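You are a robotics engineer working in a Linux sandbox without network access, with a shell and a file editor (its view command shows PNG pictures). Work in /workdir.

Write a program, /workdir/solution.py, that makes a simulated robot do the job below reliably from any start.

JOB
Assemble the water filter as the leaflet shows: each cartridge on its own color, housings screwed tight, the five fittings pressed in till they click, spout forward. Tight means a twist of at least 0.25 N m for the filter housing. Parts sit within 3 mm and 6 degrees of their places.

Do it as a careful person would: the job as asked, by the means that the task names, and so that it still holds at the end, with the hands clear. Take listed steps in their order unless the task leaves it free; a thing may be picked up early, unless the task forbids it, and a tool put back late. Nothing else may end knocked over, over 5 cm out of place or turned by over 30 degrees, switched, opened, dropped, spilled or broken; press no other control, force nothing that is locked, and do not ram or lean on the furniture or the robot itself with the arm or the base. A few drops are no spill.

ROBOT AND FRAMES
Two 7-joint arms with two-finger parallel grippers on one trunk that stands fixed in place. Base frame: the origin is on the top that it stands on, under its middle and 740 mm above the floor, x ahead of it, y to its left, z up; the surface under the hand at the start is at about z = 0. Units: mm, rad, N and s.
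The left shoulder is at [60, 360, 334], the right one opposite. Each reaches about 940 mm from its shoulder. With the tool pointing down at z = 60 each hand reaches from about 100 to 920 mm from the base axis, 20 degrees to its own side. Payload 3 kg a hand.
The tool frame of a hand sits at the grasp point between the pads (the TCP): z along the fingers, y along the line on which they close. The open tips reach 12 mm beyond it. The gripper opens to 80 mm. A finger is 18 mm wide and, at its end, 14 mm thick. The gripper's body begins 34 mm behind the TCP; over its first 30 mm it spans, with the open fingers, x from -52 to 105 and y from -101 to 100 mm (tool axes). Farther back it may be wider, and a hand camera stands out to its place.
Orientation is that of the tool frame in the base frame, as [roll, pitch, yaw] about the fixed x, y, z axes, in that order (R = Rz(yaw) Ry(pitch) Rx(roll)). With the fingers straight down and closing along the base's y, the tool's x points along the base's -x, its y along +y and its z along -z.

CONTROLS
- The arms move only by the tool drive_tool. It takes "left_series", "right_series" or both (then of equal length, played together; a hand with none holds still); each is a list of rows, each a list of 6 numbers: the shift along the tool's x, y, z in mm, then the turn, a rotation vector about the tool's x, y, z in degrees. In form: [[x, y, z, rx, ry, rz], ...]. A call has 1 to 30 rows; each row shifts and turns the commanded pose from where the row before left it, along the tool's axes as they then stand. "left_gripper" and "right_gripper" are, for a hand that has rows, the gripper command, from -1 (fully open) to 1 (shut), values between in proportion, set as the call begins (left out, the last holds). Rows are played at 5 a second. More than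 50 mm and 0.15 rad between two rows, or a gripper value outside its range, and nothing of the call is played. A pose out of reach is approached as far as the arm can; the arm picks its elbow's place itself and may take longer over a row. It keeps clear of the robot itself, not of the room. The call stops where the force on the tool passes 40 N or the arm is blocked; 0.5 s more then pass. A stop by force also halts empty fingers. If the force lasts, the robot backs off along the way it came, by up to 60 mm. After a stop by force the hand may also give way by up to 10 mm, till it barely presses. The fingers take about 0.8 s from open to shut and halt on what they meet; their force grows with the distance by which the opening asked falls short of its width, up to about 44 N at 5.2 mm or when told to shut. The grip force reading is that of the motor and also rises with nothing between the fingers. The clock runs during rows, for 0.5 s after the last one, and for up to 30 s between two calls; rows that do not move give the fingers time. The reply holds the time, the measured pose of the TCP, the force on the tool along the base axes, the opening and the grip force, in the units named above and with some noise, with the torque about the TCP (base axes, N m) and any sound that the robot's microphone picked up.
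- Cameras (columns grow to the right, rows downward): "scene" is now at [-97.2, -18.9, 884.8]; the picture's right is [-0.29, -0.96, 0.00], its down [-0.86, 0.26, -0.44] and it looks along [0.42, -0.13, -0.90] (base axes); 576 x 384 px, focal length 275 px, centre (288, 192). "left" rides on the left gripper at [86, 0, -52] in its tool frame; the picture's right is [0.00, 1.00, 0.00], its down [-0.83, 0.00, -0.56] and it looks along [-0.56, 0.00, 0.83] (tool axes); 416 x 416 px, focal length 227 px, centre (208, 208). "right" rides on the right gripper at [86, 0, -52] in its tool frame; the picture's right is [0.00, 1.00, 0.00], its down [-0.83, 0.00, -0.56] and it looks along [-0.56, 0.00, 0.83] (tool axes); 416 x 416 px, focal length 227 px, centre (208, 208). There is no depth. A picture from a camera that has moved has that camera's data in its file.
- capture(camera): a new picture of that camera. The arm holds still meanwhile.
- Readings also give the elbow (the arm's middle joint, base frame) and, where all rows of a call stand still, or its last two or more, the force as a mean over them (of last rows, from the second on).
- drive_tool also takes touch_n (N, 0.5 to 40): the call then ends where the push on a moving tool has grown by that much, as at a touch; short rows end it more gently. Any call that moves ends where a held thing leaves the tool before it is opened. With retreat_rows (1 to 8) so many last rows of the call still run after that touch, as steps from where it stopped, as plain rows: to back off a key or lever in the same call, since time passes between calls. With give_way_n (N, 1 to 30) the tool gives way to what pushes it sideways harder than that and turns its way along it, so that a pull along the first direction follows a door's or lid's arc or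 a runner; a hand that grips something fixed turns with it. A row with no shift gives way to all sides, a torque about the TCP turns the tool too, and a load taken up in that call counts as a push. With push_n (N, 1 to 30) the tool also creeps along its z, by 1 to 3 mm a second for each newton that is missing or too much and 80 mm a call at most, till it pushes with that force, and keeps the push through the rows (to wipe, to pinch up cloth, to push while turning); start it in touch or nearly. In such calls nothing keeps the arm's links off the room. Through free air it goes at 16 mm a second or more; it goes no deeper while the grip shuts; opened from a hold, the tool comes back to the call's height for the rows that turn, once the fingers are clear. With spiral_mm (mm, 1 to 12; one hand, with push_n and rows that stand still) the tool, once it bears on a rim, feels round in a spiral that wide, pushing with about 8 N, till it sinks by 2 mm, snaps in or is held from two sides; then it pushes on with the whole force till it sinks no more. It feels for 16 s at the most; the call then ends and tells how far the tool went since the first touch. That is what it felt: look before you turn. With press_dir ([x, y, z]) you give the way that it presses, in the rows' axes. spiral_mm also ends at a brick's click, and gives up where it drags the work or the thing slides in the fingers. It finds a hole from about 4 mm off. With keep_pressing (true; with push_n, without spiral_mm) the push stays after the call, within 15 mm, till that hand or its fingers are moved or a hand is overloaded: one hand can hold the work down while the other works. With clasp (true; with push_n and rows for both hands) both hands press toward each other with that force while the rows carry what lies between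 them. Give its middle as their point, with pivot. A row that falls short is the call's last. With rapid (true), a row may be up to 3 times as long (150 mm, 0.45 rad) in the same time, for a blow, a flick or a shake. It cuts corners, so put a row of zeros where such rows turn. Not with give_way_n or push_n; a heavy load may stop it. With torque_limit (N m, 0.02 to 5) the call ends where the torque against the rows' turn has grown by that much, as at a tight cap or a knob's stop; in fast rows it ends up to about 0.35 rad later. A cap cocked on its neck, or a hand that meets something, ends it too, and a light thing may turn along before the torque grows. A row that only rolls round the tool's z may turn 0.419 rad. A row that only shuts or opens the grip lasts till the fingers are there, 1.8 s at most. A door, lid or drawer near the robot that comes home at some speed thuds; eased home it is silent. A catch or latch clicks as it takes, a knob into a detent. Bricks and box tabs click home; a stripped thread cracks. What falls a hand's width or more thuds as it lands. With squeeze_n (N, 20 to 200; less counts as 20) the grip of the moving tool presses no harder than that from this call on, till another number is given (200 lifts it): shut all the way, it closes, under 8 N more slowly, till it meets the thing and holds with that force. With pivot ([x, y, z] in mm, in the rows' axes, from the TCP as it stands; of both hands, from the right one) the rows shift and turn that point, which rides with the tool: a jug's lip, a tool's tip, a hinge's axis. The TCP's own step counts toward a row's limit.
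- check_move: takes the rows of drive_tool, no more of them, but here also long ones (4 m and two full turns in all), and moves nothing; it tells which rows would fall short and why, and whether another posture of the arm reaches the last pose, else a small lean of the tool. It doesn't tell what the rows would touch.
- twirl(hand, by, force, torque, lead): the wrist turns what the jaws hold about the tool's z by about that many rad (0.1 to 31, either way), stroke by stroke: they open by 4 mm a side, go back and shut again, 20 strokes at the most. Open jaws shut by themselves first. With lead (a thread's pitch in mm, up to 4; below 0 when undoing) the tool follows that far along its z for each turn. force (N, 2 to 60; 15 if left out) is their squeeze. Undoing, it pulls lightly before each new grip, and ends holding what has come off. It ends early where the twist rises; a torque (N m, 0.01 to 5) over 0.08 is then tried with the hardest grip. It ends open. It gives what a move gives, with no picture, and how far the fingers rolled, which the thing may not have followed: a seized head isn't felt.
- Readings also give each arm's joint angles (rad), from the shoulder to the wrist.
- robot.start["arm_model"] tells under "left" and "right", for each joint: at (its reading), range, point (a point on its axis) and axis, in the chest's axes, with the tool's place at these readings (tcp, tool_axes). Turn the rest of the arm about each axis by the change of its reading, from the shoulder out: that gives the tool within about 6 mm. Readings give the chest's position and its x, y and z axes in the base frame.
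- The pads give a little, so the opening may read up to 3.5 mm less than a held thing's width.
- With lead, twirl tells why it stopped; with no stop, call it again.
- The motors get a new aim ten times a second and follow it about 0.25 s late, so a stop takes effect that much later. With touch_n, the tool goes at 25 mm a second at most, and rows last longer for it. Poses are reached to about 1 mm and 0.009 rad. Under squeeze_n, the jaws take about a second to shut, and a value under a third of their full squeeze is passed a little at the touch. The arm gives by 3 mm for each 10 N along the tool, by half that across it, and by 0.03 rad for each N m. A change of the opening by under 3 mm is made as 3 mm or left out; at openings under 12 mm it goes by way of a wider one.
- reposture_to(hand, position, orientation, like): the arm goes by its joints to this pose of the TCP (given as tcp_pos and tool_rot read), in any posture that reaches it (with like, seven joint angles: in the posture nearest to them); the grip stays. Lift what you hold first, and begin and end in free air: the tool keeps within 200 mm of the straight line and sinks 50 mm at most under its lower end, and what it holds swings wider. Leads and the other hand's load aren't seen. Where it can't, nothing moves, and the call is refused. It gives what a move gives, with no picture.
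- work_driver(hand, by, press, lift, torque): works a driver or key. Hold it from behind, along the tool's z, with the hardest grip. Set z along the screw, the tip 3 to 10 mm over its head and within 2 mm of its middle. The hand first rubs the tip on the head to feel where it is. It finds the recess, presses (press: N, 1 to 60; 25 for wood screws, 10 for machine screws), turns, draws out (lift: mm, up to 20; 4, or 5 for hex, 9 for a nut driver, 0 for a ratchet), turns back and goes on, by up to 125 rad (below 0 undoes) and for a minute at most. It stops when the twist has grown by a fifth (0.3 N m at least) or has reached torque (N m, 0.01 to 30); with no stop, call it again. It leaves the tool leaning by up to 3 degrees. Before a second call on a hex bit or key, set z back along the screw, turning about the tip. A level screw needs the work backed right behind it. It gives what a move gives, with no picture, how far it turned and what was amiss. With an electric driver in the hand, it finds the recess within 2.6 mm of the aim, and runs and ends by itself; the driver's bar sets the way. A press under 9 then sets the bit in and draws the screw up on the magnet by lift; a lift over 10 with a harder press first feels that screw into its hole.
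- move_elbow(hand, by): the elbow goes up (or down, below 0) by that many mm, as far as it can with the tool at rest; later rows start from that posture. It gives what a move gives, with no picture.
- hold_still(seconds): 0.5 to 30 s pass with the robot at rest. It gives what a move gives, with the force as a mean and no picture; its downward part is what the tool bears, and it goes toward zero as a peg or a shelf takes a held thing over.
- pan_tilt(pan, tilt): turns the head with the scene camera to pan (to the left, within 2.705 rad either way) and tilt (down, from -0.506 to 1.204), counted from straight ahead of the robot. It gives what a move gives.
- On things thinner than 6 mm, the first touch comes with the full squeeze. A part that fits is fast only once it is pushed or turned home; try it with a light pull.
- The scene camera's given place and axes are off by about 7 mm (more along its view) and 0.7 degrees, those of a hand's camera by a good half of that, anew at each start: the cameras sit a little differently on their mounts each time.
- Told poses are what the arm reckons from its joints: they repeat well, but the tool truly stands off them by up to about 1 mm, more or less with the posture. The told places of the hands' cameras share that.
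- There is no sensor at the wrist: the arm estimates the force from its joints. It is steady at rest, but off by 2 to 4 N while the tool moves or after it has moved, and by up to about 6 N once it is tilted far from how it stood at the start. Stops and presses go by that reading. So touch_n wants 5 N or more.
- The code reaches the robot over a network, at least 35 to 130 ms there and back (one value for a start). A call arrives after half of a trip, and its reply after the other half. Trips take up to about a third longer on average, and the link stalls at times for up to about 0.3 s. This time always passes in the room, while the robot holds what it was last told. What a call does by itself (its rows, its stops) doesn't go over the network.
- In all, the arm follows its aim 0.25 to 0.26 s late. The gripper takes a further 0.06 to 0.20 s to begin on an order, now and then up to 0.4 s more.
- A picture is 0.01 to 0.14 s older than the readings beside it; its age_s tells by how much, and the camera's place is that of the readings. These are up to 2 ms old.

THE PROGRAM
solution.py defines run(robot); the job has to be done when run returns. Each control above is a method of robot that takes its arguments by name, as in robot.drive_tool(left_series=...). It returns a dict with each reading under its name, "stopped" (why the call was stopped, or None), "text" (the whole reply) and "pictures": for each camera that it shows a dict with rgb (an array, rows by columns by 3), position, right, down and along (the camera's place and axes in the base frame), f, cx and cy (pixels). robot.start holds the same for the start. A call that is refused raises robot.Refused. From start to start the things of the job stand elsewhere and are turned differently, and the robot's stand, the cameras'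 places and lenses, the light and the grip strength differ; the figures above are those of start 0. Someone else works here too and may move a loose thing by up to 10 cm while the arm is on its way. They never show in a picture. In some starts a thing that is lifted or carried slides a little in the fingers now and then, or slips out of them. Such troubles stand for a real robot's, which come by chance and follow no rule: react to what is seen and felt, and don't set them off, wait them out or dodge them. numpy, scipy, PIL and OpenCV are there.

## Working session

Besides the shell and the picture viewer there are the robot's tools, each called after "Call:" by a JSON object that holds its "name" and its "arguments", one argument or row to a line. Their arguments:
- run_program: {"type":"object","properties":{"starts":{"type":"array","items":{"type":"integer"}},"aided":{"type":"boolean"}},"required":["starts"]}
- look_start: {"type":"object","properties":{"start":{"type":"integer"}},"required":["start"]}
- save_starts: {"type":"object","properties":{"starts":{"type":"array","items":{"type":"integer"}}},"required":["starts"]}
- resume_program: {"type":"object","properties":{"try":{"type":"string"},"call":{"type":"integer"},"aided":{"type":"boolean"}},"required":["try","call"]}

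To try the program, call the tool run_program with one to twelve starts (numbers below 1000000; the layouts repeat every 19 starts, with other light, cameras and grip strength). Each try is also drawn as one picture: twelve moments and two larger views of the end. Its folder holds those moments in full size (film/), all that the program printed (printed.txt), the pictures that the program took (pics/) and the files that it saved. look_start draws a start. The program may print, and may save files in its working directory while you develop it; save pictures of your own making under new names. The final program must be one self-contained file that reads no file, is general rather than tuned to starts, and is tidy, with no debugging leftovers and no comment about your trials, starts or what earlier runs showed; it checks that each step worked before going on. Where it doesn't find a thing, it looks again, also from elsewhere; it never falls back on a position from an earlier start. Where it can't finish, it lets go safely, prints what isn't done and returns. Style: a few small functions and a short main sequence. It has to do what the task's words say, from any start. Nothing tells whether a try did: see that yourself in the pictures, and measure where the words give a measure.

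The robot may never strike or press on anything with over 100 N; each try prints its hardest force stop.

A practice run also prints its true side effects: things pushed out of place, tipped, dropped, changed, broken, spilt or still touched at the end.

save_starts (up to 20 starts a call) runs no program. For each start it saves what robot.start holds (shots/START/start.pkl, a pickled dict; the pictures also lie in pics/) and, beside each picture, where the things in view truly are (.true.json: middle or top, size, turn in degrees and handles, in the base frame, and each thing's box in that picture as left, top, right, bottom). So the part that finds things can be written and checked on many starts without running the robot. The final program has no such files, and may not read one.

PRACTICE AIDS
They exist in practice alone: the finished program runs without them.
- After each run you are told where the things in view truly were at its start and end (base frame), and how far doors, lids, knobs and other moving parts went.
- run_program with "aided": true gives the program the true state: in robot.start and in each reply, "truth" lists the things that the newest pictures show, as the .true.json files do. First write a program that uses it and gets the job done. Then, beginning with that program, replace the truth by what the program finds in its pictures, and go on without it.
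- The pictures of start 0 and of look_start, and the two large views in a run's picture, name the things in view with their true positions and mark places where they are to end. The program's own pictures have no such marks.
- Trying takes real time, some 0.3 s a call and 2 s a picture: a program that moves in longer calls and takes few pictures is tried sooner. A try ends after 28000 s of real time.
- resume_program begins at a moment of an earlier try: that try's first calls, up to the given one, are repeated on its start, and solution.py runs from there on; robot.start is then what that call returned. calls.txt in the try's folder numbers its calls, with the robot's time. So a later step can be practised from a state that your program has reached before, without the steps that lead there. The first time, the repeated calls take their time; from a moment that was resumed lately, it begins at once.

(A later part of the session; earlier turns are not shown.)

Call:
{"name": "run_program", "arguments": {
  "starts": [38,39,42,44,45,46,47,49,53,54,55,56],
  "aided": true
}}

```text
start 38: the program ran to its end; ended at 2553 s after 1269 calls; force stops 1, the hardest at 40 N; side effects: child pile was pushed out of place; picture: runs/026_start38/film.png
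truly, at the start (base frame, mm): seal ring middle [198.0, 260.0, 21.0], turned -98.0 degrees; sediment cartridge middle [260.0, 186.0, 49.0], turned 95.0 degrees; seal ring middle [186.0, 171.0, 21.0], turned -98.0 degrees; carbon cartridge middle [367.0, -55.0, 39.0], turned -110.0 degrees; seal ring middle [174.0, 82.0, 21.0], turned -98.0 degrees; mineral cartridge middle [316.0, 132.0, 49.0], turned 79.0 degrees; filter housing middle [434.0, -270.0, 29.0], turned 34.0 degrees; filter housing middle [395.0, -455.0, 63.0], turned -90.0 degrees; filter housing middle [429.0, -558.0, 39.0], turned -146.0 degrees; tap knob middle [311.0, -420.0, 25.0], turned -89.0 degrees; filter spout middle [244.0, -540.0, 74.0], turned -90.0 degrees; water filter leaflet middle [595.0, -150.0, 133.0], turned -90.0 degrees; filter base middle [255.0, -150.0, 32.0], turned -90.0 degrees; gray rib board middle [290.0, 157.0, 9.0], turned -98.0 degrees; gray peg board middle [305.0, -455.0, 13.0], turned -90.0 degrees; folded blue t-shirt middle [834.0, -125.0, 31.0], turned 91.0 degrees
truly, at the end (base frame, mm): sediment cartridge middle [284.0, -65.0, 78.0], turned 10.0 degrees; carbon cartridge middle [283.0, -151.0, 78.0], turned -80.0 degrees; mineral cartridge middle [282.0, -237.0, 78.0], turned -123.0 degrees; filter housing middle [283.0, -151.0, 96.0], turned -162.0 degrees; filter housing middle [282.0, -237.0, 96.0], turned 141.0 degrees; filter housing middle [284.0, -65.0, 96.0], turned 69.0 degrees; inlet elbow middle [209.0, -34.0, 62.0], turned -81.0 degrees; pressure gauge middle [209.0, -98.0, 59.0], turned 42.0 degrees; flush stopper middle [209.0, -154.0, 57.0], turned -169.0 degrees; tap knob middle [208.0, -206.0, 57.0], turned -180.0 degrees; filter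 spout middle [351.0, -277.0, 125.0], turned -144.0 degrees
END t2553 real 3836 cpu 569 setbacks 9 Not done: inlet elbow, filter spout

start 39: the program ran to its end; ended at 1762 s after 910 calls; force stops 0; side effects: none; picture: runs/026_start39/film.png
truly, at the start (base frame, mm): sediment cartridge middle [475.0, 475.0, 49.0], turned 33.0 degrees; seal ring middle [245.0, 494.0, 21.0], turned -86.0 degrees; carbon cartridge middle [490.0, 173.0, 39.0], turned 129.0 degrees; seal ring middle [251.0, 405.0, 21.0], turned -86.0 degrees; mineral cartridge middle [344.0, 480.0, 49.0], turned 50.0 degrees; filter housing middle [415.0, 35.0, 29.0], turned 164.0 degrees; filter housing middle [518.0, -129.0, 37.0], turned -88.0 degrees; filter housing middle [442.0, -314.0, 33.0], turned -80.0 degrees; inlet elbow middle [220.0, -291.0, 19.0], turned 166.0 degrees; pressure gauge middle [177.0, -41.0, 18.0], turned -128.0 degrees; flush stopper middle [334.0, -324.0, 9.0], turned -133.0 degrees; tap knob middle [404.0, -94.0, 26.0], turned 40.0 degrees; filter spout middle [294.0, -240.0, 74.0], turned -90.0 degrees; red t-shirt middle [852.0, -188.0, 22.0], its own corners (two of the hem, then the upper outer ends) [[801.0, -195.0, 5.0], [820.0, -186.0, 2.0], [890.0, -245.0, 1.0], [768.0, -110.0, 1.0]], the middle of its top edge [900.0, -144.0, 2.0], 23% lying open; water filter leaflet middle [639.0, 161.0, 133.0], turned -89.0 degrees; gray rib board middle [349.0, 502.0, 9.0], turned -86.0 degrees
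truly, at the end (base frame, mm): seal ring middle [336.0, 144.0, 41.0], turned -109.0 degrees; sediment cartridge middle [338.0, 230.0, 78.0], turned 70.0 degrees; seal ring middle [333.0, 59.0, 42.0], turned -162.0 degrees; carbon cartridge middle [336.0, 145.0, 78.0], turned -122.0 degrees; seal ring middle [338.0, 231.0, 42.0], turned -2.0 degrees; mineral cartridge middle [333.0, 59.0, 78.0], turned 175.0 degrees; filter housing middle [336.0, 145.0, 96.0], turned -13.0 degrees; filter housing middle [338.0, 230.0, 96.0], turned 56.0 degrees; filter housing middle [333.0, 59.0, 97.0], turned 70.0 degrees; inlet elbow middle [265.0, 263.0, 62.0], turned -92.0 degrees; pressure gauge middle [263.0, 199.0, 59.0], turned 67.0 degrees; flush stopper middle [261.0, 143.0, 57.0], turned 84.0 degrees; tap knob middle [260.0, 91.0, 57.0], turned -139.0 degrees; filter spout middle [234.0, 40.0, 102.0], turned -92.0 degrees
END t1762 real 2733 cpu 271 setbacks 0 The water filter is assembled.

start 42: the program ran to its end; ended at 1802 s after 890 calls; force stops 0; side effects: none; picture: runs/026_start42/film.png
truly, at the start (base frame, mm): seal ring middle [248.0, 437.0, 21.0], turned -91.0 degrees; sediment cartridge middle [490.0, 319.0, 49.0], turned 23.0 degrees; seal ring middle [247.0, 347.0, 21.0], turned -91.0 degrees; carbon cartridge middle [427.0, 152.0, 39.0], turned -134.0 degrees; seal ring middle [246.0, 257.0, 21.0], turned -91.0 degrees; mineral cartridge middle [367.0, 546.0, 18.0], turned -2.0 degrees; filter housing middle [444.0, -3.0, 29.0], turned -9.0 degrees; filter housing middle [415.0, -233.0, 39.0], turned 0.0 degrees; filter housing middle [483.0, -389.0, 38.0], turned -54.0 degrees; inlet elbow middle [152.0, -212.0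, 9.0], turned -4.0 degrees; pressure gauge middle [158.0, -167.0, 18.0], turned -127.0 degrees; tap knob middle [371.0, -310.0, 26.0], turned 133.0 degrees; filter spout middle [294.0, -340.0, 74.0], turned -90.0 degrees; water filter leaflet middle [638.0, 44.0, 133.0], turned -90.0 degrees; gray rib board middle [352.0, 346.0, 9.0], turned -91.0 degrees; red t-shirt middle [852.0, -288.0, 22.0], its own corners (two of the hem, then the upper outer ends) [[801.0, -295.0, 5.0], [820.0, -286.0, 2.0], [890.0, -345.0, 1.0], [768.0, -210.0, 1.0]], the middle of its top edge [900.0, -244.0, 2.0], 23% lying open
truly, at the end (base frame, mm): seal ring middle [333.0, -36.0, 41.0], turned 172.0 degrees; sediment cartridge middle [330.0, 137.0, 78.0], turned 36.0 degrees; seal ring middle [332.0, 52.0, 41.0], turned 143.0 degrees; carbon cartridge middle [332.0, 51.0, 78.0], turned -134.0 degrees; seal ring middle [329.0, 136.0, 41.0], turned 161.0 degrees; mineral cartridge middle [333.0, -36.0, 78.0], turned 138.0 degrees; filter housing middle [332.0, 50.0, 96.0], turned 80.0 degrees; filter housing middle [330.0, 136.0, 96.0], turned 10.0 degrees; filter housing middle [334.0, -36.0, 96.0], turned -178.0 degrees; inlet elbow middle [255.0, 165.0, 62.0], turned -88.0 degrees; pressure gauge middle [257.0, 101.0, 59.0], turned -153.0 degrees; flush stopper middle [258.0, 45.0, 57.0], turned -115.0 degrees; tap knob middle [259.0, -7.0, 57.0], turned -103.0 degrees; filter spout middle [236.0, -59.0, 102.0], turned -90.0 degrees
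END t1802 real 2825 cpu 298 setbacks 1 The water filter is assembled.

start 44: the program ran to its end; ended at 2258 s after 1102 calls; force stops 0; side effects: none; picture: runs/026_start44/film.png
truly, at the start (base frame, mm): sediment cartridge middle [464.0, 396.0, 49.0], turned 41.0 degrees; carbon cartridge middle [492.0, 307.0, 49.0], turned -170.0 degrees; seal ring middle [239.0, 356.0, 21.0], turned -91.0 degrees; mineral cartridge middle [327.0, 635.0, 18.0], turned 180.0 degrees; filter housing middle [441.0, 23.0, 29.0], turned -160.0 degrees; filter housing middle [516.0, -180.0, 39.0], turned -178.0 degrees; filter housing middle [503.0, -55.0, 38.0], turned 69.0 degrees; inlet elbow middle [203.0, -218.0, 19.0], turned 152.0 degrees; pressure gauge middle [221.0, -320.0, 19.0], turned 178.0 degrees; flush stopper middle [152.0, -192.0, 10.0], turned 55.0 degrees; tap knob middle [361.0, -170.0, 25.0], turned -90.0 degrees; filter spout middle [294.0, -240.0, 74.0], turned -90.0 degrees; water filter leaflet middle [645.0, 150.0, 133.0], turned -90.0 degrees; gray rib board middle [345.0, 445.0, 9.0], turned -91.0 degrees; red t-shirt middle [852.0, -188.0, 22.0], its own corners (two of the hem, then the upper outer ends) [[801.0, -194.0, 5.0], [820.0, -186.0, 2.0], [890.0, -245.0, 1.0], [768.0, -109.0, 1.0]], the middle of its top edge [900.0, -143.0, 2.0], 23% lying open; gray peg board middle [355.0, -155.0, 13.0], turned -90.0 degrees
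truly, at the end (base frame, mm): seal ring middle [335.0, 63.0, 41.0], turned -92.0 degrees; sediment cartridge middle [336.0, 235.0, 78.0], turned -172.0 degrees; seal ring middle [336.0, 150.0, 41.0], turned -64.0 degrees; carbon cartridge middle [336.0, 150.0, 78.0], turned -29.0 degrees; seal ring middle [336.0, 236.0, 41.0], turned -154.0 degrees; mineral cartridge middle [335.0, 63.0, 78.0], turned 81.0 degrees; filter housing middle [336.0, 235.0, 96.0], turned 34.0 degrees; filter housing middle [335.0, 63.0, 96.0], turned -156.0 degrees; filter housing middle [335.0, 149.0, 96.0], turned -156.0 degrees; inlet elbow middle [262.0, 266.0, 62.0], turned -90.0 degrees; pressure gauge middle [262.0, 202.0, 59.0], turned -81.0 degrees; flush stopper middle [261.0, 146.0, 57.0], turned -114.0 degrees; tap knob middle [261.0, 94.0, 57.0], turned -60.0 degrees; filter spout middle [238.0, 41.0, 102.0], turned -89.0 degrees
END t2258 real 3320 cpu 393 setbacks 4 The water filter is assembled.

start 45: the program ran to its end; ended at 1937 s after 1000 calls; force stops 0; side effects: none; picture: runs/026_start45/film.png
truly, at the start (base frame, mm): seal ring middle [242.0, 558.0, 21.0], turned -91.0 degrees; sediment cartridge middle [419.0, 483.0, 49.0], turned 28.0 degrees; seal ring middle [240.0, 468.0, 21.0], turned -91.0 degrees; carbon cartridge middle [471.0, 232.0, 39.0], turned -67.0 degrees; seal ring middle [238.0, 378.0, 21.0], turned -91.0 degrees; mineral cartridge middle [332.0, 473.0, 49.0], turned 78.0 degrees; filter housing middle [422.0, 50.0, 29.0], turned 117.0 degrees; filter housing middle [491.0, -216.0, 39.0], turned -36.0 degrees; filter housing middle [371.0, -186.0, 39.0], turned -6.0 degrees; inlet elbow middle [155.0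, -216.0, 9.0], turned -56.0 degrees; pressure gauge middle [282.0, -292.0, 28.0], turned -171.0 degrees; flush stopper middle [165.0, -147.0, 16.0], turned 146.0 degrees; tap knob middle [381.0, -95.0, 26.0], turned -152.0 degrees; filter spout middle [294.0, -240.0, 74.0], turned -90.0 degrees; water filter leaflet middle [641.0, 175.0, 133.0], turned -91.0 degrees; gray rib board middle [345.0, 466.0, 9.0], turned -91.0 degrees
truly, at the end (base frame, mm): seal ring middle [334.0, 62.0, 41.0], turned -16.0 degrees; sediment cartridge middle [334.0, 234.0, 78.0], turned 62.0 degrees; seal ring middle [335.0, 149.0, 41.0], turned -70.0 degrees; carbon cartridge middle [334.0, 149.0, 78.0], turned -121.0 degrees; seal ring middle [334.0, 235.0, 42.0], turned 28.0 degrees; mineral cartridge middle [334.0, 63.0, 78.0], turned -23.0 degrees; filter housing middle [334.0, 149.0, 96.0], turned 173.0 degrees; filter housing middle [334.0, 63.0, 96.0], turned -110.0 degrees; filter housing middle [334.0, 235.0, 97.0], turned -9.0 degrees; inlet elbow middle [260.0, 265.0, 62.0], turned -90.0 degrees; pressure gauge middle [260.0, 201.0, 59.0], turned 66.0 degrees; flush stopper middle [260.0, 145.0, 57.0], turned 56.0 degrees; tap knob middle [260.0, 93.0, 57.0], turned 71.0 degrees; filter spout middle [236.0, 41.0, 102.0], turned -90.0 degrees
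END t1937 real 2994 cpu 343 setbacks 3 The water filter is assembled.

start 46: the program ran to its end; ended at 2199 s after 1124 calls; force stops 0; side effects: none; picture: runs/026_start46/film.png
truly, at the start (base frame, mm): sediment cartridge middle [404.0, 490.0, 49.0], turned -102.0 degrees; carbon cartridge middle [411.0, 150.0, 39.0], turned 96.0 degrees; seal ring middle [222.0, 357.0, 21.0], turned -84.0 degrees; mineral cartridge middle [426.0, 556.0, 49.0], turned -22.0 degrees; filter housing middle [490.0, 109.0, 29.0], turned 119.0 degrees; filter housing middle [425.0, -159.0, 39.0], turned 32.0 degrees; filter housing middle [471.0, -271.0, 39.0], turned -75.0 degrees; inlet elbow middle [135.0, -92.0, 9.0], turned 15.0 degrees; pressure gauge middle [197.0, -166.0, 28.0], turned 165.0 degrees; flush stopper middle [178.0, 18.0, 10.0], turned -155.0 degrees; tap knob middle [352.0, -130.0, 26.0], turned -147.0 degrees; filter spout middle [297.0, -236.0, 74.0], turned -91.0 degrees; water filter leaflet middle [645.0, 150.0, 133.0], turned -90.0 degrees; gray rib board middle [317.0, 458.0, 9.0], turned -84.0 degrees; red t-shirt middle [852.0, -188.0, 22.0], its own corners (two of the hem, then the upper outer ends) [[801.0, -194.0, 5.0], [820.0, -186.0, 2.0], [890.0, -245.0, 1.0], [768.0, -109.0, 1.0]], the middle of its top edge [900.0, -143.0, 2.0], 23% lying open; gray peg board middle [359.0, -152.0, 13.0], turned -91.0 degrees
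truly, at the end (base frame, mm): seal ring middle [335.0, 149.0, 41.0], turned -161.0 degrees; sediment cartridge middle [335.0, 235.0, 78.0], turned -157.0 degrees; seal ring middle [336.0, 63.0, 41.0], turned -117.0 degrees; carbon cartridge middle [335.0, 150.0, 78.0], turned -163.0 degrees; seal ring middle [334.0, 236.0, 41.0], turned -125.0 degrees; mineral cartridge middle [335.0, 63.0, 78.0], turned 119.0 degrees; filter housing middle [334.0, 235.0, 96.0], turned -56.0 degrees; filter housing middle [335.0, 149.0, 96.0], turned -11.0 degrees; filter housing middle [335.0, 63.0, 96.0], turned -163.0 degrees; inlet elbow middle [261.0, 265.0, 62.0], turned -94.0 degrees; pressure gauge middle [261.0, 201.0, 59.0], turned -75.0 degrees; flush stopper middle [261.0, 145.0, 57.0], turned -168.0 degrees; tap knob middle [261.0, 93.0, 57.0], turned 60.0 degrees; filter spout middle [237.0, 41.0, 102.0], turned -90.0 degrees
END t2199 real 3295 cpu 357 setbacks 2 The water filter is assembled.

start 47: the program ran to its end; ended at 2517 s after 1280 calls; force stops 0; side effects: none; picture: runs/026_start47/film.png
truly, at the start (base frame, mm): sediment cartridge middle [415.0, 504.0, 49.0], turned 43.0 degrees; carbon cartridge middle [474.0, 260.0, 39.0], turned -30.0 degrees; seal ring middle [205.0, 375.0, 21.0], turned -90.0 degrees; mineral cartridge middle [329.0, 516.0, 49.0], turned -139.0 degrees; filter housing middle [416.0, 99.0, 29.0], turned 91.0 degrees; filter housing middle [397.0, -153.0, 39.0], turned -125.0 degrees; filter housing middle [503.0, -261.0, 38.0], turned 134.0 degrees; inlet elbow middle [179.0, -238.0, 13.0], turned 110.0 degrees; pressure gauge middle [299.0, -312.0, 13.0], turned -6.0 degrees; flush stopper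 middle [169.0, -118.0, 10.0], turned 115.0 degrees; tap knob middle [356.0, -293.0, 26.0], turned -23.0 degrees; filter spout middle [294.0, -240.0, 74.0], turned -90.0 degrees; water filter leaflet middle [637.0, 121.0, 133.0], turned -91.0 degrees; gray rib board middle [310.0, 465.0, 9.0], turned -90.0 degrees; filter base middle [305.0, 150.0, 32.0], turned -90.0 degrees; gray peg board middle [355.0, -155.0, 13.0], turned -90.0 degrees
truly, at the end (base frame, mm): sediment cartridge middle [337.0, 229.0, 78.0], turned -94.0 degrees; carbon cartridge middle [335.0, 144.0, 78.0], turned -92.0 degrees; seal ring middle [338.0, 229.0, 41.0], turned 161.0 degrees; mineral cartridge middle [332.0, 58.0, 78.0], turned -26.0 degrees; filter housing middle [331.0, 58.0, 96.0], turned -151.0 degrees; filter housing middle [338.0, 230.0, 96.0], turned -175.0 degrees; filter housing middle [334.0, 144.0, 97.0], turned 123.0 degrees; inlet elbow middle [264.0, 262.0, 62.0], turned -89.0 degrees; pressure gauge middle [262.0, 198.0, 59.0], turned 106.0 degrees; flush stopper middle [260.0, 142.0, 57.0], turned -175.0 degrees; filter spout middle [294.0, -240.0, 74.0], turned -90.0 degrees
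END t2517 real 3567 cpu 449 setbacks 9 Not done: tap knob, filter spout

start 49: the program ran to its end; ended at 1548 s after 771 calls; force stops 0; side effects: none; picture: runs/026_start49/film.png
truly, at the start (base frame, mm): seal ring middle [254.0, 354.0, 21.0], turned -91.0 degrees; sediment cartridge middle [397.0, 236.0, 49.0], turned 87.0 degrees; seal ring middle [253.0, 264.0, 21.0], turned -91.0 degrees; carbon cartridge middle [432.0, -109.0, 39.0], turned -1.0 degrees; seal ring middle [251.0, 174.0, 21.0], turned -91.0 degrees; mineral cartridge middle [324.0, 390.0, 49.0], turned -147.0 degrees; filter housing middle [377.0, -245.0, 63.0], turned -164.0 degrees; filter housing middle [399.0, -327.0, 39.0], turned 171.0 degrees; filter housing middle [432.0, -416.0, 39.0], turned 120.0 degrees; inlet elbow middle [152.0, -215.0, 9.0], turned -66.0 degrees; pressure gauge middle [225.0, -244.0, 28.0], turned 149.0 degrees; tap knob middle [516.0, -413.0, 26.0], turned 126.0 degrees; filter spout middle [299.0, -422.0, 74.0], turned -90.0 degrees; water filter leaflet middle [645.0, -50.0, 133.0], turned -90.0 degrees; gray peg board middle [361.0, -338.0, 13.0], turned -90.0 degrees; folded blue t-shirt middle [884.0, -25.0, 31.0], turned 91.0 degrees
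truly, at the end (base frame, mm): seal ring middle [334.0, -138.0, 41.0], turned 46.0 degrees; sediment cartridge middle [334.0, 34.0, 78.0], turned 124.0 degrees; seal ring middle [334.0, -51.0, 41.0], turned 91.0 degrees; carbon cartridge middle [334.0, -52.0, 78.0], turned 18.0 degrees; seal ring middle [334.0, 35.0, 41.0], turned -63.0 degrees; mineral cartridge middle [333.0, -138.0, 78.0], turned -118.0 degrees; filter housing middle [334.0, 34.0, 96.0], turned -88.0 degrees; filter housing middle [334.0, -138.0, 96.0], turned 83.0 degrees; filter housing middle [334.0, -52.0, 96.0], turned -164.0 degrees; inlet elbow middle [260.0, 64.0, 62.0], turned -90.0 degrees; pressure gauge middle [260.0, 0.0, 59.0], turned 42.0 degrees; flush stopper middle [260.0, -56.0, 57.0], turned -172.0 degrees; tap knob middle [260.0, -108.0, 57.0], turned 131.0 degrees; filter spout middle [236.0, -159.0, 102.0], turned -91.0 degrees
END t1548 real 2487 cpu 252 setbacks 0 The water filter is assembled.

start 53: the program ran to its end; ended at 2447 s after 1231 calls; force stops 0; side effects: none; picture: runs/026_start53/film.png
truly, at the start (base frame, mm): seal ring middle [217.0, 305.0, 21.0], turned -92.0 degrees; sediment cartridge middle [309.0, 349.0, 49.0], turned -36.0 degrees; seal ring middle [214.0, 215.0, 21.0], turned -92.0 degrees; carbon cartridge middle [503.0, -185.0, 39.0], turned -62.0 degrees; seal ring middle [212.0, 125.0, 21.0], turned -92.0 degrees; mineral cartridge middle [446.0, 155.0, 49.0], turned -82.0 degrees; filter housing middle [492.0, -251.0, 35.0], turned 146.0 degrees; filter housing middle [397.0, -414.0, 39.0], turned 136.0 degrees; filter housing middle [473.0, -512.0, 39.0], turned 142.0 degrees; inlet elbow middle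 [287.0, -566.0, 12.0], turned -130.0 degrees; pressure gauge middle [293.0, -371.0, 28.0], turned -120.0 degrees; flush stopper middle [265.0, -434.0, 19.0], turned -125.0 degrees; tap knob middle [309.0, -276.0, 26.0], turned 134.0 degrees; filter spout middle [294.0, -490.0, 74.0], turned -90.0 degrees; water filter leaflet middle [645.0, -100.0, 133.0], turned -90.0 degrees; gray peg board middle [355.0, -405.0, 13.0], turned -90.0 degrees
truly, at the end (base frame, mm): sediment cartridge middle [336.0, -14.0, 78.0], turned 134.0 degrees; carbon cartridge middle [335.0, -100.0, 78.0], turned -137.0 degrees; mineral cartridge middle [334.0, -186.0, 78.0], turned -8.0 degrees; filter housing middle [336.0, -14.0, 96.0], turned 98.0 degrees; filter housing middle [335.0, -100.0, 96.0], turned 34.0 degrees; filter housing middle [334.0, -186.0, 96.0], turned 4.0 degrees; inlet elbow middle [262.0, 17.0, 62.0], turned -90.0 degrees; pressure gauge middle [262.0, -47.0, 59.0], turned 45.0 degrees; flush stopper middle [261.0, -103.0, 57.0], turned -160.0 degrees; tap knob middle [299.0, -260.0, 18.0], turned -107.0 degrees; filter spout middle [315.0, -285.0, 18.0], turned 90.0 degrees
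END t2447 real 3518 cpu 519 setbacks 3 Not done: tap knob, filter spout

start 54: the program ran to its end; ended at 2158 s after 1096 calls; force stops 0; side effects: none; picture: runs/026_start54/film.png
truly, at the start (base frame, mm): seal ring middle [237.0, 229.0, 21.0], turned -88.0 degrees; sediment cartridge middle [302.0, 327.0, 18.0], turned 7.0 degrees; seal ring middle [240.0, 139.0, 21.0], turned -88.0 degrees; carbon cartridge middle [421.0, -142.0, 39.0], turned 130.0 degrees; seal ring middle [243.0, 49.0, 21.0], turned -88.0 degrees; mineral cartridge middle [423.0, 273.0, 49.0], turned 99.0 degrees; filter housing middle [451.0, -325.0, 38.0], turned -112.0 degrees; filter housing middle [453.0, -402.0, 38.0], turned 131.0 degrees; filter housing middle [523.0, -536.0, 37.0], turned -108.0 degrees; pressure gauge middle [276.0, -448.0, 28.0], turned -94.0 degrees; tap knob middle [361.0, -446.0, 26.0], turned 27.0 degrees; filter spout middle [294.0, -540.0, 74.0], turned -90.0 degrees; water filter leaflet middle [639.0, -94.0, 133.0], turned -90.0 degrees; gray peg board middle [355.0, -455.0, 13.0], turned -90.0 degrees; gray rib board middle [345.0, 142.0, 9.0], turned -88.0 degrees; filter base middle [305.0, -150.0, 32.0], turned -90.0 degrees
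truly, at the end (base frame, mm): seal ring middle [332.0, -61.0, 41.0], turned 115.0 degrees; sediment cartridge middle [333.0, -62.0, 78.0], turned 43.0 degrees; seal ring middle [334.0, -234.0, 41.0], turned -155.0 degrees; carbon cartridge middle [334.0, -148.0, 78.0], turned 151.0 degrees; seal ring middle [333.0, -147.0, 41.0], turned -42.0 degrees; mineral cartridge middle [334.0, -234.0, 78.0], turned 89.0 degrees; filter housing middle [334.0, -234.0, 96.0], turned 42.0 degrees; filter housing middle [333.0, -62.0, 96.0], turned 158.0 degrees; filter housing middle [333.0, -148.0, 96.0], turned -21.0 degrees; inlet elbow middle [258.0, -33.0, 62.0], turned -89.0 degrees; pressure gauge middle [259.0, -97.0, 59.0], turned 7.0 degrees; flush stopper middle [259.0, -153.0, 57.0], turned -175.0 degrees; tap knob middle [260.0, -205.0, 57.0], turned -157.0 degrees; filter spout middle [237.0, -258.0, 102.0], turned -86.0 degrees
END t2158 real 3262 cpu 419 setbacks 3 The water filter is assembled.

start 55: the program ran to its end; ended at 1865 s after 949 calls; force stops 0; side effects: none; picture: runs/026_start55/film.png
truly, at the start (base frame, mm): seal ring middle [256.0, 236.0, 21.0], turned -91.0 degrees; sediment cartridge middle [457.0, 148.0, 49.0], turned -2.0 degrees; seal ring middle [254.0, 146.0, 21.0], turned -91.0 degrees; carbon cartridge middle [394.0, 49.0, 49.0], turned -111.0 degrees; seal ring middle [252.0, 56.0, 21.0], turned -91.0 degrees; mineral cartridge middle [321.0, 275.0, 49.0], turned 90.0 degrees; filter housing middle [473.0, -136.0, 29.0], turned 68.0 degrees; filter housing middle [418.0, -461.0, 39.0], turned 154.0 degrees; filter housing middle [434.0, -599.0, 37.0], turned -122.0 degrees; pressure gauge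 middle [173.0, -463.0, 13.0], turned 107.0 degrees; flush stopper middle [295.0, -402.0, 19.0], turned -30.0 degrees; tap knob middle [372.0, -660.0, 16.0], turned 110.0 degrees; filter spout middle [294.0, -540.0, 74.0], turned -90.0 degrees; water filter leaflet middle [645.0, -150.0, 133.0], turned -90.0 degrees; gray peg board middle [355.0, -455.0, 13.0], turned -90.0 degrees; filter base middle [305.0, -150.0, 32.0], turned -90.0 degrees
truly, at the end (base frame, mm): seal ring middle [336.0, -150.0, 41.0], turned -117.0 degrees; sediment cartridge middle [335.0, -65.0, 78.0], turned 107.0 degrees; seal ring middle [335.0, -236.0, 41.0], turned -49.0 degrees; carbon cartridge middle [335.0, -151.0, 78.0], turned 139.0 degrees; seal ring middle [335.0, -65.0, 41.0], turned -119.0 degrees; mineral cartridge middle [335.0, -236.0, 78.0], turned 143.0 degrees; filter housing middle [335.0, -150.0, 96.0], turned -49.0 degrees; filter housing middle [335.0, -64.0, 96.0], turned -25.0 degrees; filter housing middle [335.0, -236.0, 96.0], turned 101.0 degrees; inlet elbow middle [261.0, -35.0, 62.0], turned -88.0 degrees; pressure gauge middle [261.0, -99.0, 59.0], turned -86.0 degrees; flush stopper middle [261.0, -155.0, 57.0], turned -167.0 degrees; tap knob middle [261.0, -207.0, 57.0], turned 75.0 degrees; filter spout middle [237.0, -259.0, 102.0], turned -90.0 degrees
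END t1865 real 2892 cpu 342 setbacks 0 The water filter is assembled.

start 56: the program ran to its end; ended at 1936 s after 982 calls; force stops 0; side effects: none; picture: runs/026_start56/film.png
truly, at the start (base frame, mm): seal ring middle [251.0, 502.0, 21.0], turned -95.0 degrees; sediment cartridge middle [399.0, 402.0, 49.0], turned 22.0 degrees; seal ring middle [243.0, 412.0, 21.0], turned -95.0 degrees; carbon cartridge middle [418.0, 178.0, 39.0], turned -35.0 degrees; seal ring middle [235.0, 322.0, 21.0], turned -95.0 degrees; mineral cartridge middle [425.0, 488.0, 49.0], turned -101.0 degrees; filter housing middle [445.0, -44.0, 29.0], turned -122.0 degrees; filter housing middle [372.0, -181.0, 39.0], turned 1.0 degrees; filter housing middle [467.0, -242.0, 39.0], turned 36.0 degrees; inlet elbow middle [270.0, -133.0, 19.0], turned -129.0 degrees; pressure gauge middle [147.0, -166.0, 18.0], turned 35.0 degrees; flush stopper middle [288.0, -438.0, 9.0], turned 106.0 degrees; tap knob middle [343.0, -254.0, 26.0], turned -43.0 degrees; filter spout middle [294.0, -340.0, 74.0], turned -90.0 degrees; water filter leaflet middle [645.0, 50.0, 133.0], turned -90.0 degrees; gray rib board middle [347.0, 402.0, 9.0], turned -95.0 degrees
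truly, at the end (base frame, mm): seal ring middle [333.0, -39.0, 41.0], turned -119.0 degrees; sediment cartridge middle [336.0, 133.0, 78.0], turned 4.0 degrees; seal ring middle [335.0, 134.0, 41.0], turned 179.0 degrees; carbon cartridge middle [335.0, 47.0, 78.0], turned 157.0 degrees; seal ring middle [335.0, 47.0, 41.0], turned -81.0 degrees; mineral cartridge middle [334.0, -39.0, 78.0], turned -160.0 degrees; filter housing middle [335.0, 47.0, 96.0], turned 35.0 degrees; filter housing middle [335.0, 133.0, 96.0], turned 155.0 degrees; filter housing middle [334.0, -39.0, 96.0], turned 23.0 degrees; inlet elbow middle [262.0, 164.0, 62.0], turned -90.0 degrees; pressure gauge middle [261.0, 100.0, 59.0], turned -91.0 degrees; flush stopper middle [261.0, 44.0, 57.0], turned 29.0 degrees; tap knob middle [260.0, -8.0, 57.0], turned -16.0 degrees; filter spout middle [236.0, -60.0, 102.0], turned -90.0 degrees
END t1936 real 2982 cpu 321 setbacks 1 The water filter is assembled.
```

```bash
cd /workdir; grep -n "MOVE\|SETBACK\|REFASTEN\|PRESS\|stopped by\|force\|heard\|REFUSED" runs/026_start38/out.txt | cut -c1-230 | tail -75
```

```text
20:#52 t108 MOVE seal ring: left tilt 0 w5/7 cost 0.0,1.3,2.6 rise 56,56 -> filter base [284. -64.  57.] lean 0
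28:#97 t187 MOVE seal ring: right tilt -15 w5/7 cost 2.0,0.7,2.7 rise 56,56 -> filter base [ 283. -150.   57.] lean 0
36:#130 t241 MOVE seal ring: left tilt 0 w5/7 cost 0.0,1.5,2.6 rise 56,56 -> filter base [ 283. -236.   57.] lean 0
44:#171 t315 MOVE sediment cartridge: right tilt 15 w37/10 cost 0.1,0.0,0.0 rise 44,56 -> filter base [284. -64.  39.] lean 0
54:#203 t370 MOVE carbon cartridge: left tilt 0 w37/10 cost 0.0,0.0,0.0 rise 44,56 -> filter base [ 283. -150.   39.] lean 0
62:#240 t432 MOVE mineral cartridge: left tilt 30 w37/10 cost 0.3,0.0,0.0 rise 56,56 -> filter base [ 283. -236.   39.] lean 0
70:#280 t498 MOVE filter housing: right tilt 110 w56/10 cost 0.8,0.0,0.0 rise 44,56 -> None [387. 177.  38.] lean 90
75:#310 t550 MOVE filter housing: left tilt -45 w56/10 cost 0.4,0.2,1.5 rise 44,44 -> None [540. 260.   0.] lean 0
80:#339 t597 MOVE filter housing: left tilt 0 w35/10 cost 0.0,0.0,0.0 rise 44,104 -> filter base [284. -64.  50.] lean 0
90:#372 t705 MOVE filter housing: right tilt 70 w56/10 cost 0.6,2.3,0.1 rise 56,56 -> None [350. 150.  10.] lean 0
95:#406 t760 MOVE filter housing: left tilt 0 w35/10 cost 0.0,2.1,0.0 rise 44,104 -> filter base [ 283. -150.   50.] lean 0
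105:#447 t907 MOVE filter housing: right tilt 45 w56/10 cost 0.4,0.0,0.0 rise 44,44 -> None [350. 150.  10.] lean 0
110:#476 t955 MOVE filter housing: left tilt 0 w35/10 cost 0.0,2.1,0.0 rise 44,104 -> filter base [ 283. -236.   50.] lean 0
121:#537 t1116 MOVE filter spout: right tilt 60 w9/10 cost 1.1,0.0,0.0 rise 68,68 -> peg board [ 188. -539.   14.] lean 0
128:#564 t1174 MOVE inlet elbow: right tilt 90 w18/10 cost 2.8,5.0,0.2 rise 68,44 -> None [332. 130.  19.] lean 90
133:#599 t1238 MOVE inlet elbow: right tilt 60 w34/10 cost 0.5,1.1,0.0 rise 44,44 -> peg board [ 268. -539.   14.] lean 0
140:#636 t1316 MOVE inlet elbow: right tilt -10 w34/10 cost 0.1,1.8,4.7 rise 44,44 -> filter base [210. -42.  41.] lean 0
145:  #658 t1359 drive20 r [212.8 -33.7  70.4] F [-0. -0.  4.] op 34.2 the right went: [1.5, -1.2, -10.0] heard: snap stopped in row 8: sank/held
148:  #670 SETBACK it has snapped in askew
157:#700 t1436 MOVE pressure gauge: right tilt -10 w38/10 cost 0.1,0.0,2.7 rise 44,44 -> filter base [210. -98.  41.] lean 0
162:  #724 t1483 drive20 r [211.7 -98.1  72.3] F [-2.  2. -3.] op 36.8 the right went: [0.5, -0.7, -1.2] heard: snap stopped in row 8: sank/held
173:#788 t1613 MOVE tap knob: right tilt 60 w29/10 cost 0.5,2.1,0.5 rise 44,44 -> peg board [ 267. -379.   14.] lean 0
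175:  #810 t1656 repos r [ 477.2 -490.9  149.8] F [-1.  1.  1.] op 0.0 heard: thud stopped: the held thing left the tool
176:  #810 SETBACK it slipped out of the fingers
185:  #841 SETBACK it has snapped in askew
200:#898 t1845 MOVE tap knob: right tilt 110 w29/10 cost 0.8,0.0,0.3 rise 44,44 -> None [340. 135.  25.] lean 90
205:#932 t1901 MOVE tap knob: right tilt -45 w29/10 cost 0.4,0.0,0.0 rise 44,44 -> None [340. 135.  25.] lean 90
210:#958 t1945 MOVE tap knob: right tilt 60 w29/10 cost 0.5,1.1,0.5 rise 44,44 -> peg board [ 267. -378.   14.] lean 0
217:#992 t2014 MOVE tap knob: left tilt -10 w29/10 cost 0.1,0.3,2.1 rise 44,44 -> filter base [ 210. -206.   41.] lean 0
222:  #1018 t2060 drive20 l [ 210.5 -206.3   68.1] F [-0.  1.  3.] op 28.4 the left went: [0.0, 1.1, -10.4] heard: snap stopped in row 8: sank/held
227:  #1045 SETBACK it has snapped in askew
234:#1070 t2150 MOVE flush stopper: right tilt 90 w32/10 cost 2.0,3.3,0.6 rise 44,44 -> None [351. 161.  28.] lean 104
235:  #1072 t2157 repos r [ 180.1 -489.4  118.9] F [-1. -2. 11.] op 41.8 stopped: the force on the tool passed its limit at 40 N (the readings are from after the stop)
236:  #1073 SETBACK the arm was stopped on its way
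244:  #1102 SETBACK it has snapped in askew
251:#1128 t2277 MOVE flush stopper: right tilt 82 w35/6 cost 12.0,1.9,0.0 rise 44,44 -> None [326. 158.  17.] lean 82
256:#1164 t2342 MOVE flush stopper: right tilt -45 w22/10 cost 0.4,0.0,5.1 rise 44,44 -> filter base [ 207. -153.   41.] lean 0
261:  #1188 t2383 drive20 r [ 201.1 -154.    71.6] F [ 3.  2. -3.] op 20.6 the right went: [1.4, -1.0, -11.6] heard: snap stopped in row 8: sank/held
266:  #1217 SETBACK it has snapped in askew
273:  #1249 SETBACK it has snapped in askew
278:  #1266 SETBACK a step of the leaflet could not be finished
```

View /workdir/runs/026_start38/film.png

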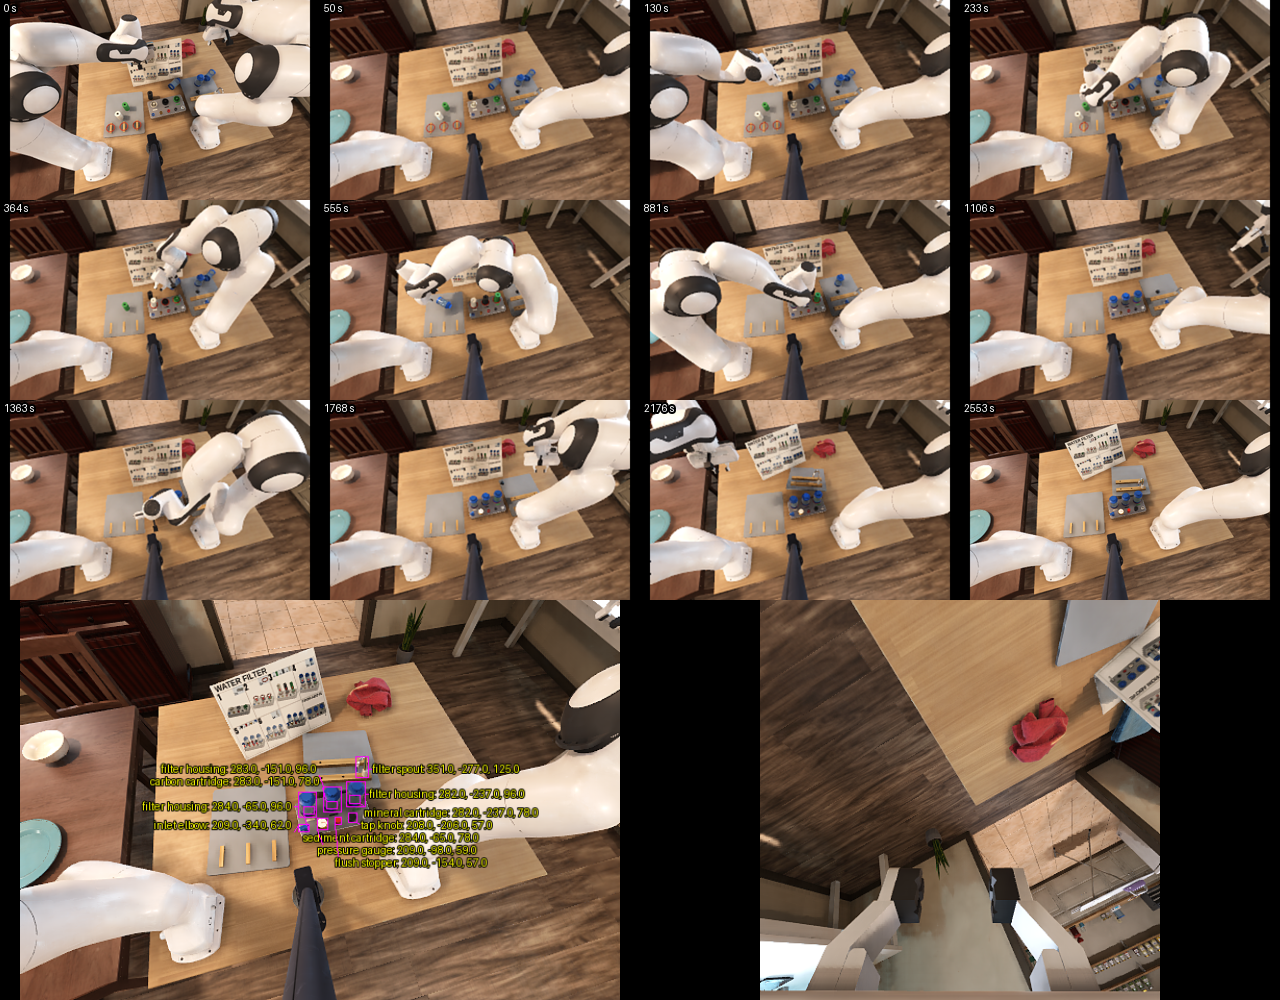

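```bash
cd /workdir && sed -n 118,150p runs/026_start38/out.txt | cut -c1-210; echo ...; sed -n 225,246p runs/026_start38/out.txt | cut -c1-210; grep -n "spout" runs/026_start38/out.txt | cut -c1-160
```

```text
 #507 see filter housing 0.66 at [ 284. -236.   96.] lean 0 err [-0.5 -0.5 -0.5] tilt 0 
 #523 see inlet elbow 0.48 at [ 226. -453.   19.] lean 90 hd 87 err [-1.  -0.7 -0. ] tilt 90 yaw -1 
 #537 see filter spout 0.59 at [ 243. -539.   75.] lean 2 hd 0 err [-1.2  0.8  0.6] tilt 2 yaw 0 
#537 t1116 MOVE filter spout: right tilt 60 w9/10 cost 1.1,0.0,0.0 rise 68,68 -> peg board [ 188. -539.   14.] lean 0
 #541 refit filter spout 0.27>0.49 by [1.1 1.5 0. ] 0.0deg; at [ 244. -538.   75.] lean 2 hd 0 err [-0.   2.3  0.6] tilt 2 yaw 0
 #549 refit peg board 0.29>0.31 by [0.8 0.9 0. ] 0.2deg; at [ 304. -454.   13.] lean 0 hd 0 err [-1.   1.1 -0.2] tilt 0 yaw 0
  #552 t1140 drive r [ 189.5 -539.1  106.7] F [-0. -0. -2.] op 9.0 stopped in row 5: touch
  #552 lowered 15.1 [ 0.2 -0.6]
  #553 t1159 drive8 r [ 190.8 -542.7   93.9] F [3. 0. 2.] op 8.7 the right went: [0.7, -3.4, -1.1]
 #564 see inlet elbow 0.52 at [ 227. -450.   19.] lean 90 hd 88 err [-0.5  2.4 -0. ] tilt 90 yaw -1 
#564 t1174 MOVE inlet elbow: right tilt 90 w18/10 cost 2.8,5.0,0.2 rise 68,44 -> None [332. 130.  19.] lean 90
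 #571 refit inlet elbow 0.54>0.62 by [ 0.3 -0.6  0. ] 0.0deg; at [ 227. -450.   19.] lean 90 hd 88 err [-0.1  1.8 -0. ] tilt 90 yaw -1
  #590 t1226 drive r [330.9 140.6  23.8] F [2. 1. 0.] op 16.5 stopped in row 9: touch
  #590 lowered 6.1 [-1.   0.3]
 #599 see inlet elbow 0.41 at [337. 151.  19.] lean 90 hd -2 err [-1.8  1.1 -0. ] tilt 90 yaw -90 
#599 t1238 MOVE inlet elbow: right tilt 60 w34/10 cost 0.5,1.1,0.0 rise 44,44 -> peg board [ 268. -539.   14.] lean 0
 #604 refit inlet elbow 0.32>0.47 by [ 0.2 -2.9  0. ] 0.0deg; at [337. 148.  19.] lean 90 hd -2 err [-1.6 -1.7 -0. ] tilt 90 yaw -90
 #618 refit peg board 0.18>0.38 by [0.6 4.  0. ] 0.5deg; at [ 304. -451.   13.] lean 0 hd 1 err [-1.3  4.2 -0.2] tilt 0 yaw 0
  #621 t1282 drive r [ 273.1 -524.    58.3] F [-2. -2.  3.] op 33.3 stopped in row 5: touch
  #621 lowered 15.9 [0.9 0.3]
  #622 t1293 drive8 r [ 272.5 -528.5   45.8] F [-2. -2.  3.] op 33.1 the right went: [-0.4, -4.6, -12.3] stopped in row 8: sank/held
 #636 see inlet elbow 0.42 at [ 265. -532.   34.] lean 0 hd 125 err [-1.1  0.7 -0.7] tilt 0 yaw 32 
#636 t1316 MOVE inlet elbow: right tilt -10 w34/10 cost 0.1,1.8,4.7 rise 44,44 -> filter base [210. -42.  41.] lean 0
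 #640 refit inlet elbow 0.27>0.46 by [0.1 2.2 0. ] 0.0deg; at [ 265. -530.   34.] lean 0 hd 125 err [-0.9  2.9 -0.7] tilt 0 yaw 32
 #654 refit filter base 0.29>0.53 by [1.3 1.3 0. ] 0.1deg; at [ 255. -148.   32.] lean 0 hd -0 err [-0.3  1.5 -0.5] tilt 0 yaw 0
  #657 t1354 drive r [210.9 -32.4  80.9] F [0. 1. 2.] op 33.9 stopped in row 8: touch
  #657 lowered 12.2 [ 0.7 -0.2]
  #658 t1359 drive20 r [212.8 -33.7  70.4] F [-0. -0.  4.] op 34.2 the right went: [1.5, -1.2, -10.0] heard: snap stopped in row 8: sank/held
 #670 refit filter base 0.36>0.47 by [-0.7  1.5  0. ] 0.1deg; at [ 253. -148.   32.] lean 0 hd -0 err [-2.3  1.8 -0.5] tilt 0 yaw 0
 #670 see inlet elbow 0.66 at [208. -32.  61.] lean 0 hd 99 err [-2.2  1.6 -1.1] tilt 0 yaw 10 
  #670 SETBACK it has snapped in askew
inlet elbow: it has snapped in askew
 #686 survey filter base 0.37 [ 254. -150.   32.] lean 0 
...
 #1045 refit filter base 0.32>0.38 by [ 1.2 -0.8  0. ] 0.2deg; at [ 255. -150.   32.] lean 0 hd 0 err [-0.1 -0.4 -0.5] tilt 0 yaw 0
 #1045 see inlet elbow 0.66 at [210. -34.  59.] lean 0 hd 100 err [-0.3 -0.2 -2.5] tilt 0 yaw 10 
  #1045 SETBACK it has snapped in askew
inlet elbow: it has snapped in askew
 #1061 survey filter base 0.32 [ 254. -150.   32.] lean 0 
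 #1061 survey peg board 0.38 [ 302. -454.   13.] lean 0 
 #1061 survey flush stopper 0.62 [ 132. -498.   17.] lean 110 
 #1061 survey filter spout 0.34 [549. 510.  61.] lean 0 
 #1070 see flush stopper 0.45 at [ 133. -499.   14.] lean 98 err [-9.4 -7.5  3.5] tilt 82 
#1070 t2150 MOVE flush stopper: right tilt 90 w32/10 cost 2.0,3.3,0.6 rise 44,44 -> None [351. 161.  28.] lean 104
  #1072 t2157 repos r [ 180.1 -489.4  118.9] F [-1. -2. 11.] op 41.8 stopped: the force on the tool passed its limit at 40 N (the readings are from after the stop)
  #1073 SETBACK the arm was stopped on its way
flush stopper: the arm was stopped on its way
 #1090 survey filter base 0.31 [ 251. -150.   32.] lean 0 
 #1090 survey peg board 0.03 [ 445. -216.   13.] lean 0 
 #1090 survey flush stopper 0.59 [ 143. -489.   20.] lean 82 
 #1090 survey filter spout 0.30 [ 432. -219.   59.] lean 11 
 #1102 refit filter base 0.32>0.43 by [ 1.1 -0.8  0. ] 0.1deg; at [ 252. -151.   32.] lean 0 hd -1 err [-0.8 -0.6 -0.5] tilt 0 yaw -1
 #1102 see inlet elbow 0.64 at [209. -34.  60.] lean 0 hd 99 err [-0.5  0.2 -2.4] tilt 0 yaw 9 
  #1102 SETBACK it has snapped in askew
inlet elbow: it has snapped in askew
 #1119 survey filter base 0.32 [ 251. -150.   32.] lean 0 
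18: #44 survey filter spout 0.43 [ 244. -539.   76.] lean 1 
120: #537 see filter spout 0.59 at [ 243. -539.   75.] lean 2 hd 0 err [-1.2  0.8  0.6] tilt 2 yaw 0 
121:#537 t1116 MOVE filter spout: right tilt 60 w9/10 cost 1.1,0.0,0.0 rise 68,68 -> peg board [ 188. -539.   14.] lean 0
122: #541 refit filter spout 0.27>0.49 by [1.1 1.5 0. ] 0.0deg; at [ 244. -538.   75.] lean 2 hd 0 err [-0.   2.3  0.6] tilt 2 yaw 0
155: #686 survey filter spout 0.40 [ 169. -522.   77.] lean 2 
171: #775 survey filter spout 0.27 [ 169. -523.   86.] lean 4 
182: #828 survey filter spout 0.26 [ 169. -520.   85.] lean 4 
191: #858 survey filter spout 0.28 [ 168. -522.   86.] lean 4 
198: #885 survey filter spout 0.42 [ 168. -523.   73.] lean 3 
232: #1061 survey filter spout 0.34 [549. 510.  61.] lean 0 
241: #1090 survey filter spout 0.30 [ 432. -219.   59.] lean 11 
249: #1119 survey filter spout 0.26 [ 411. -256.   61.] lean 0 
270: #1235 survey filter spout 0.29 [ 418. -300.   50.] lean 25 
277: #1266 survey filter spout 0.32 [ 368. -134.   56.] lean 14 
280:Not done: inlet elbow, filter spout
```

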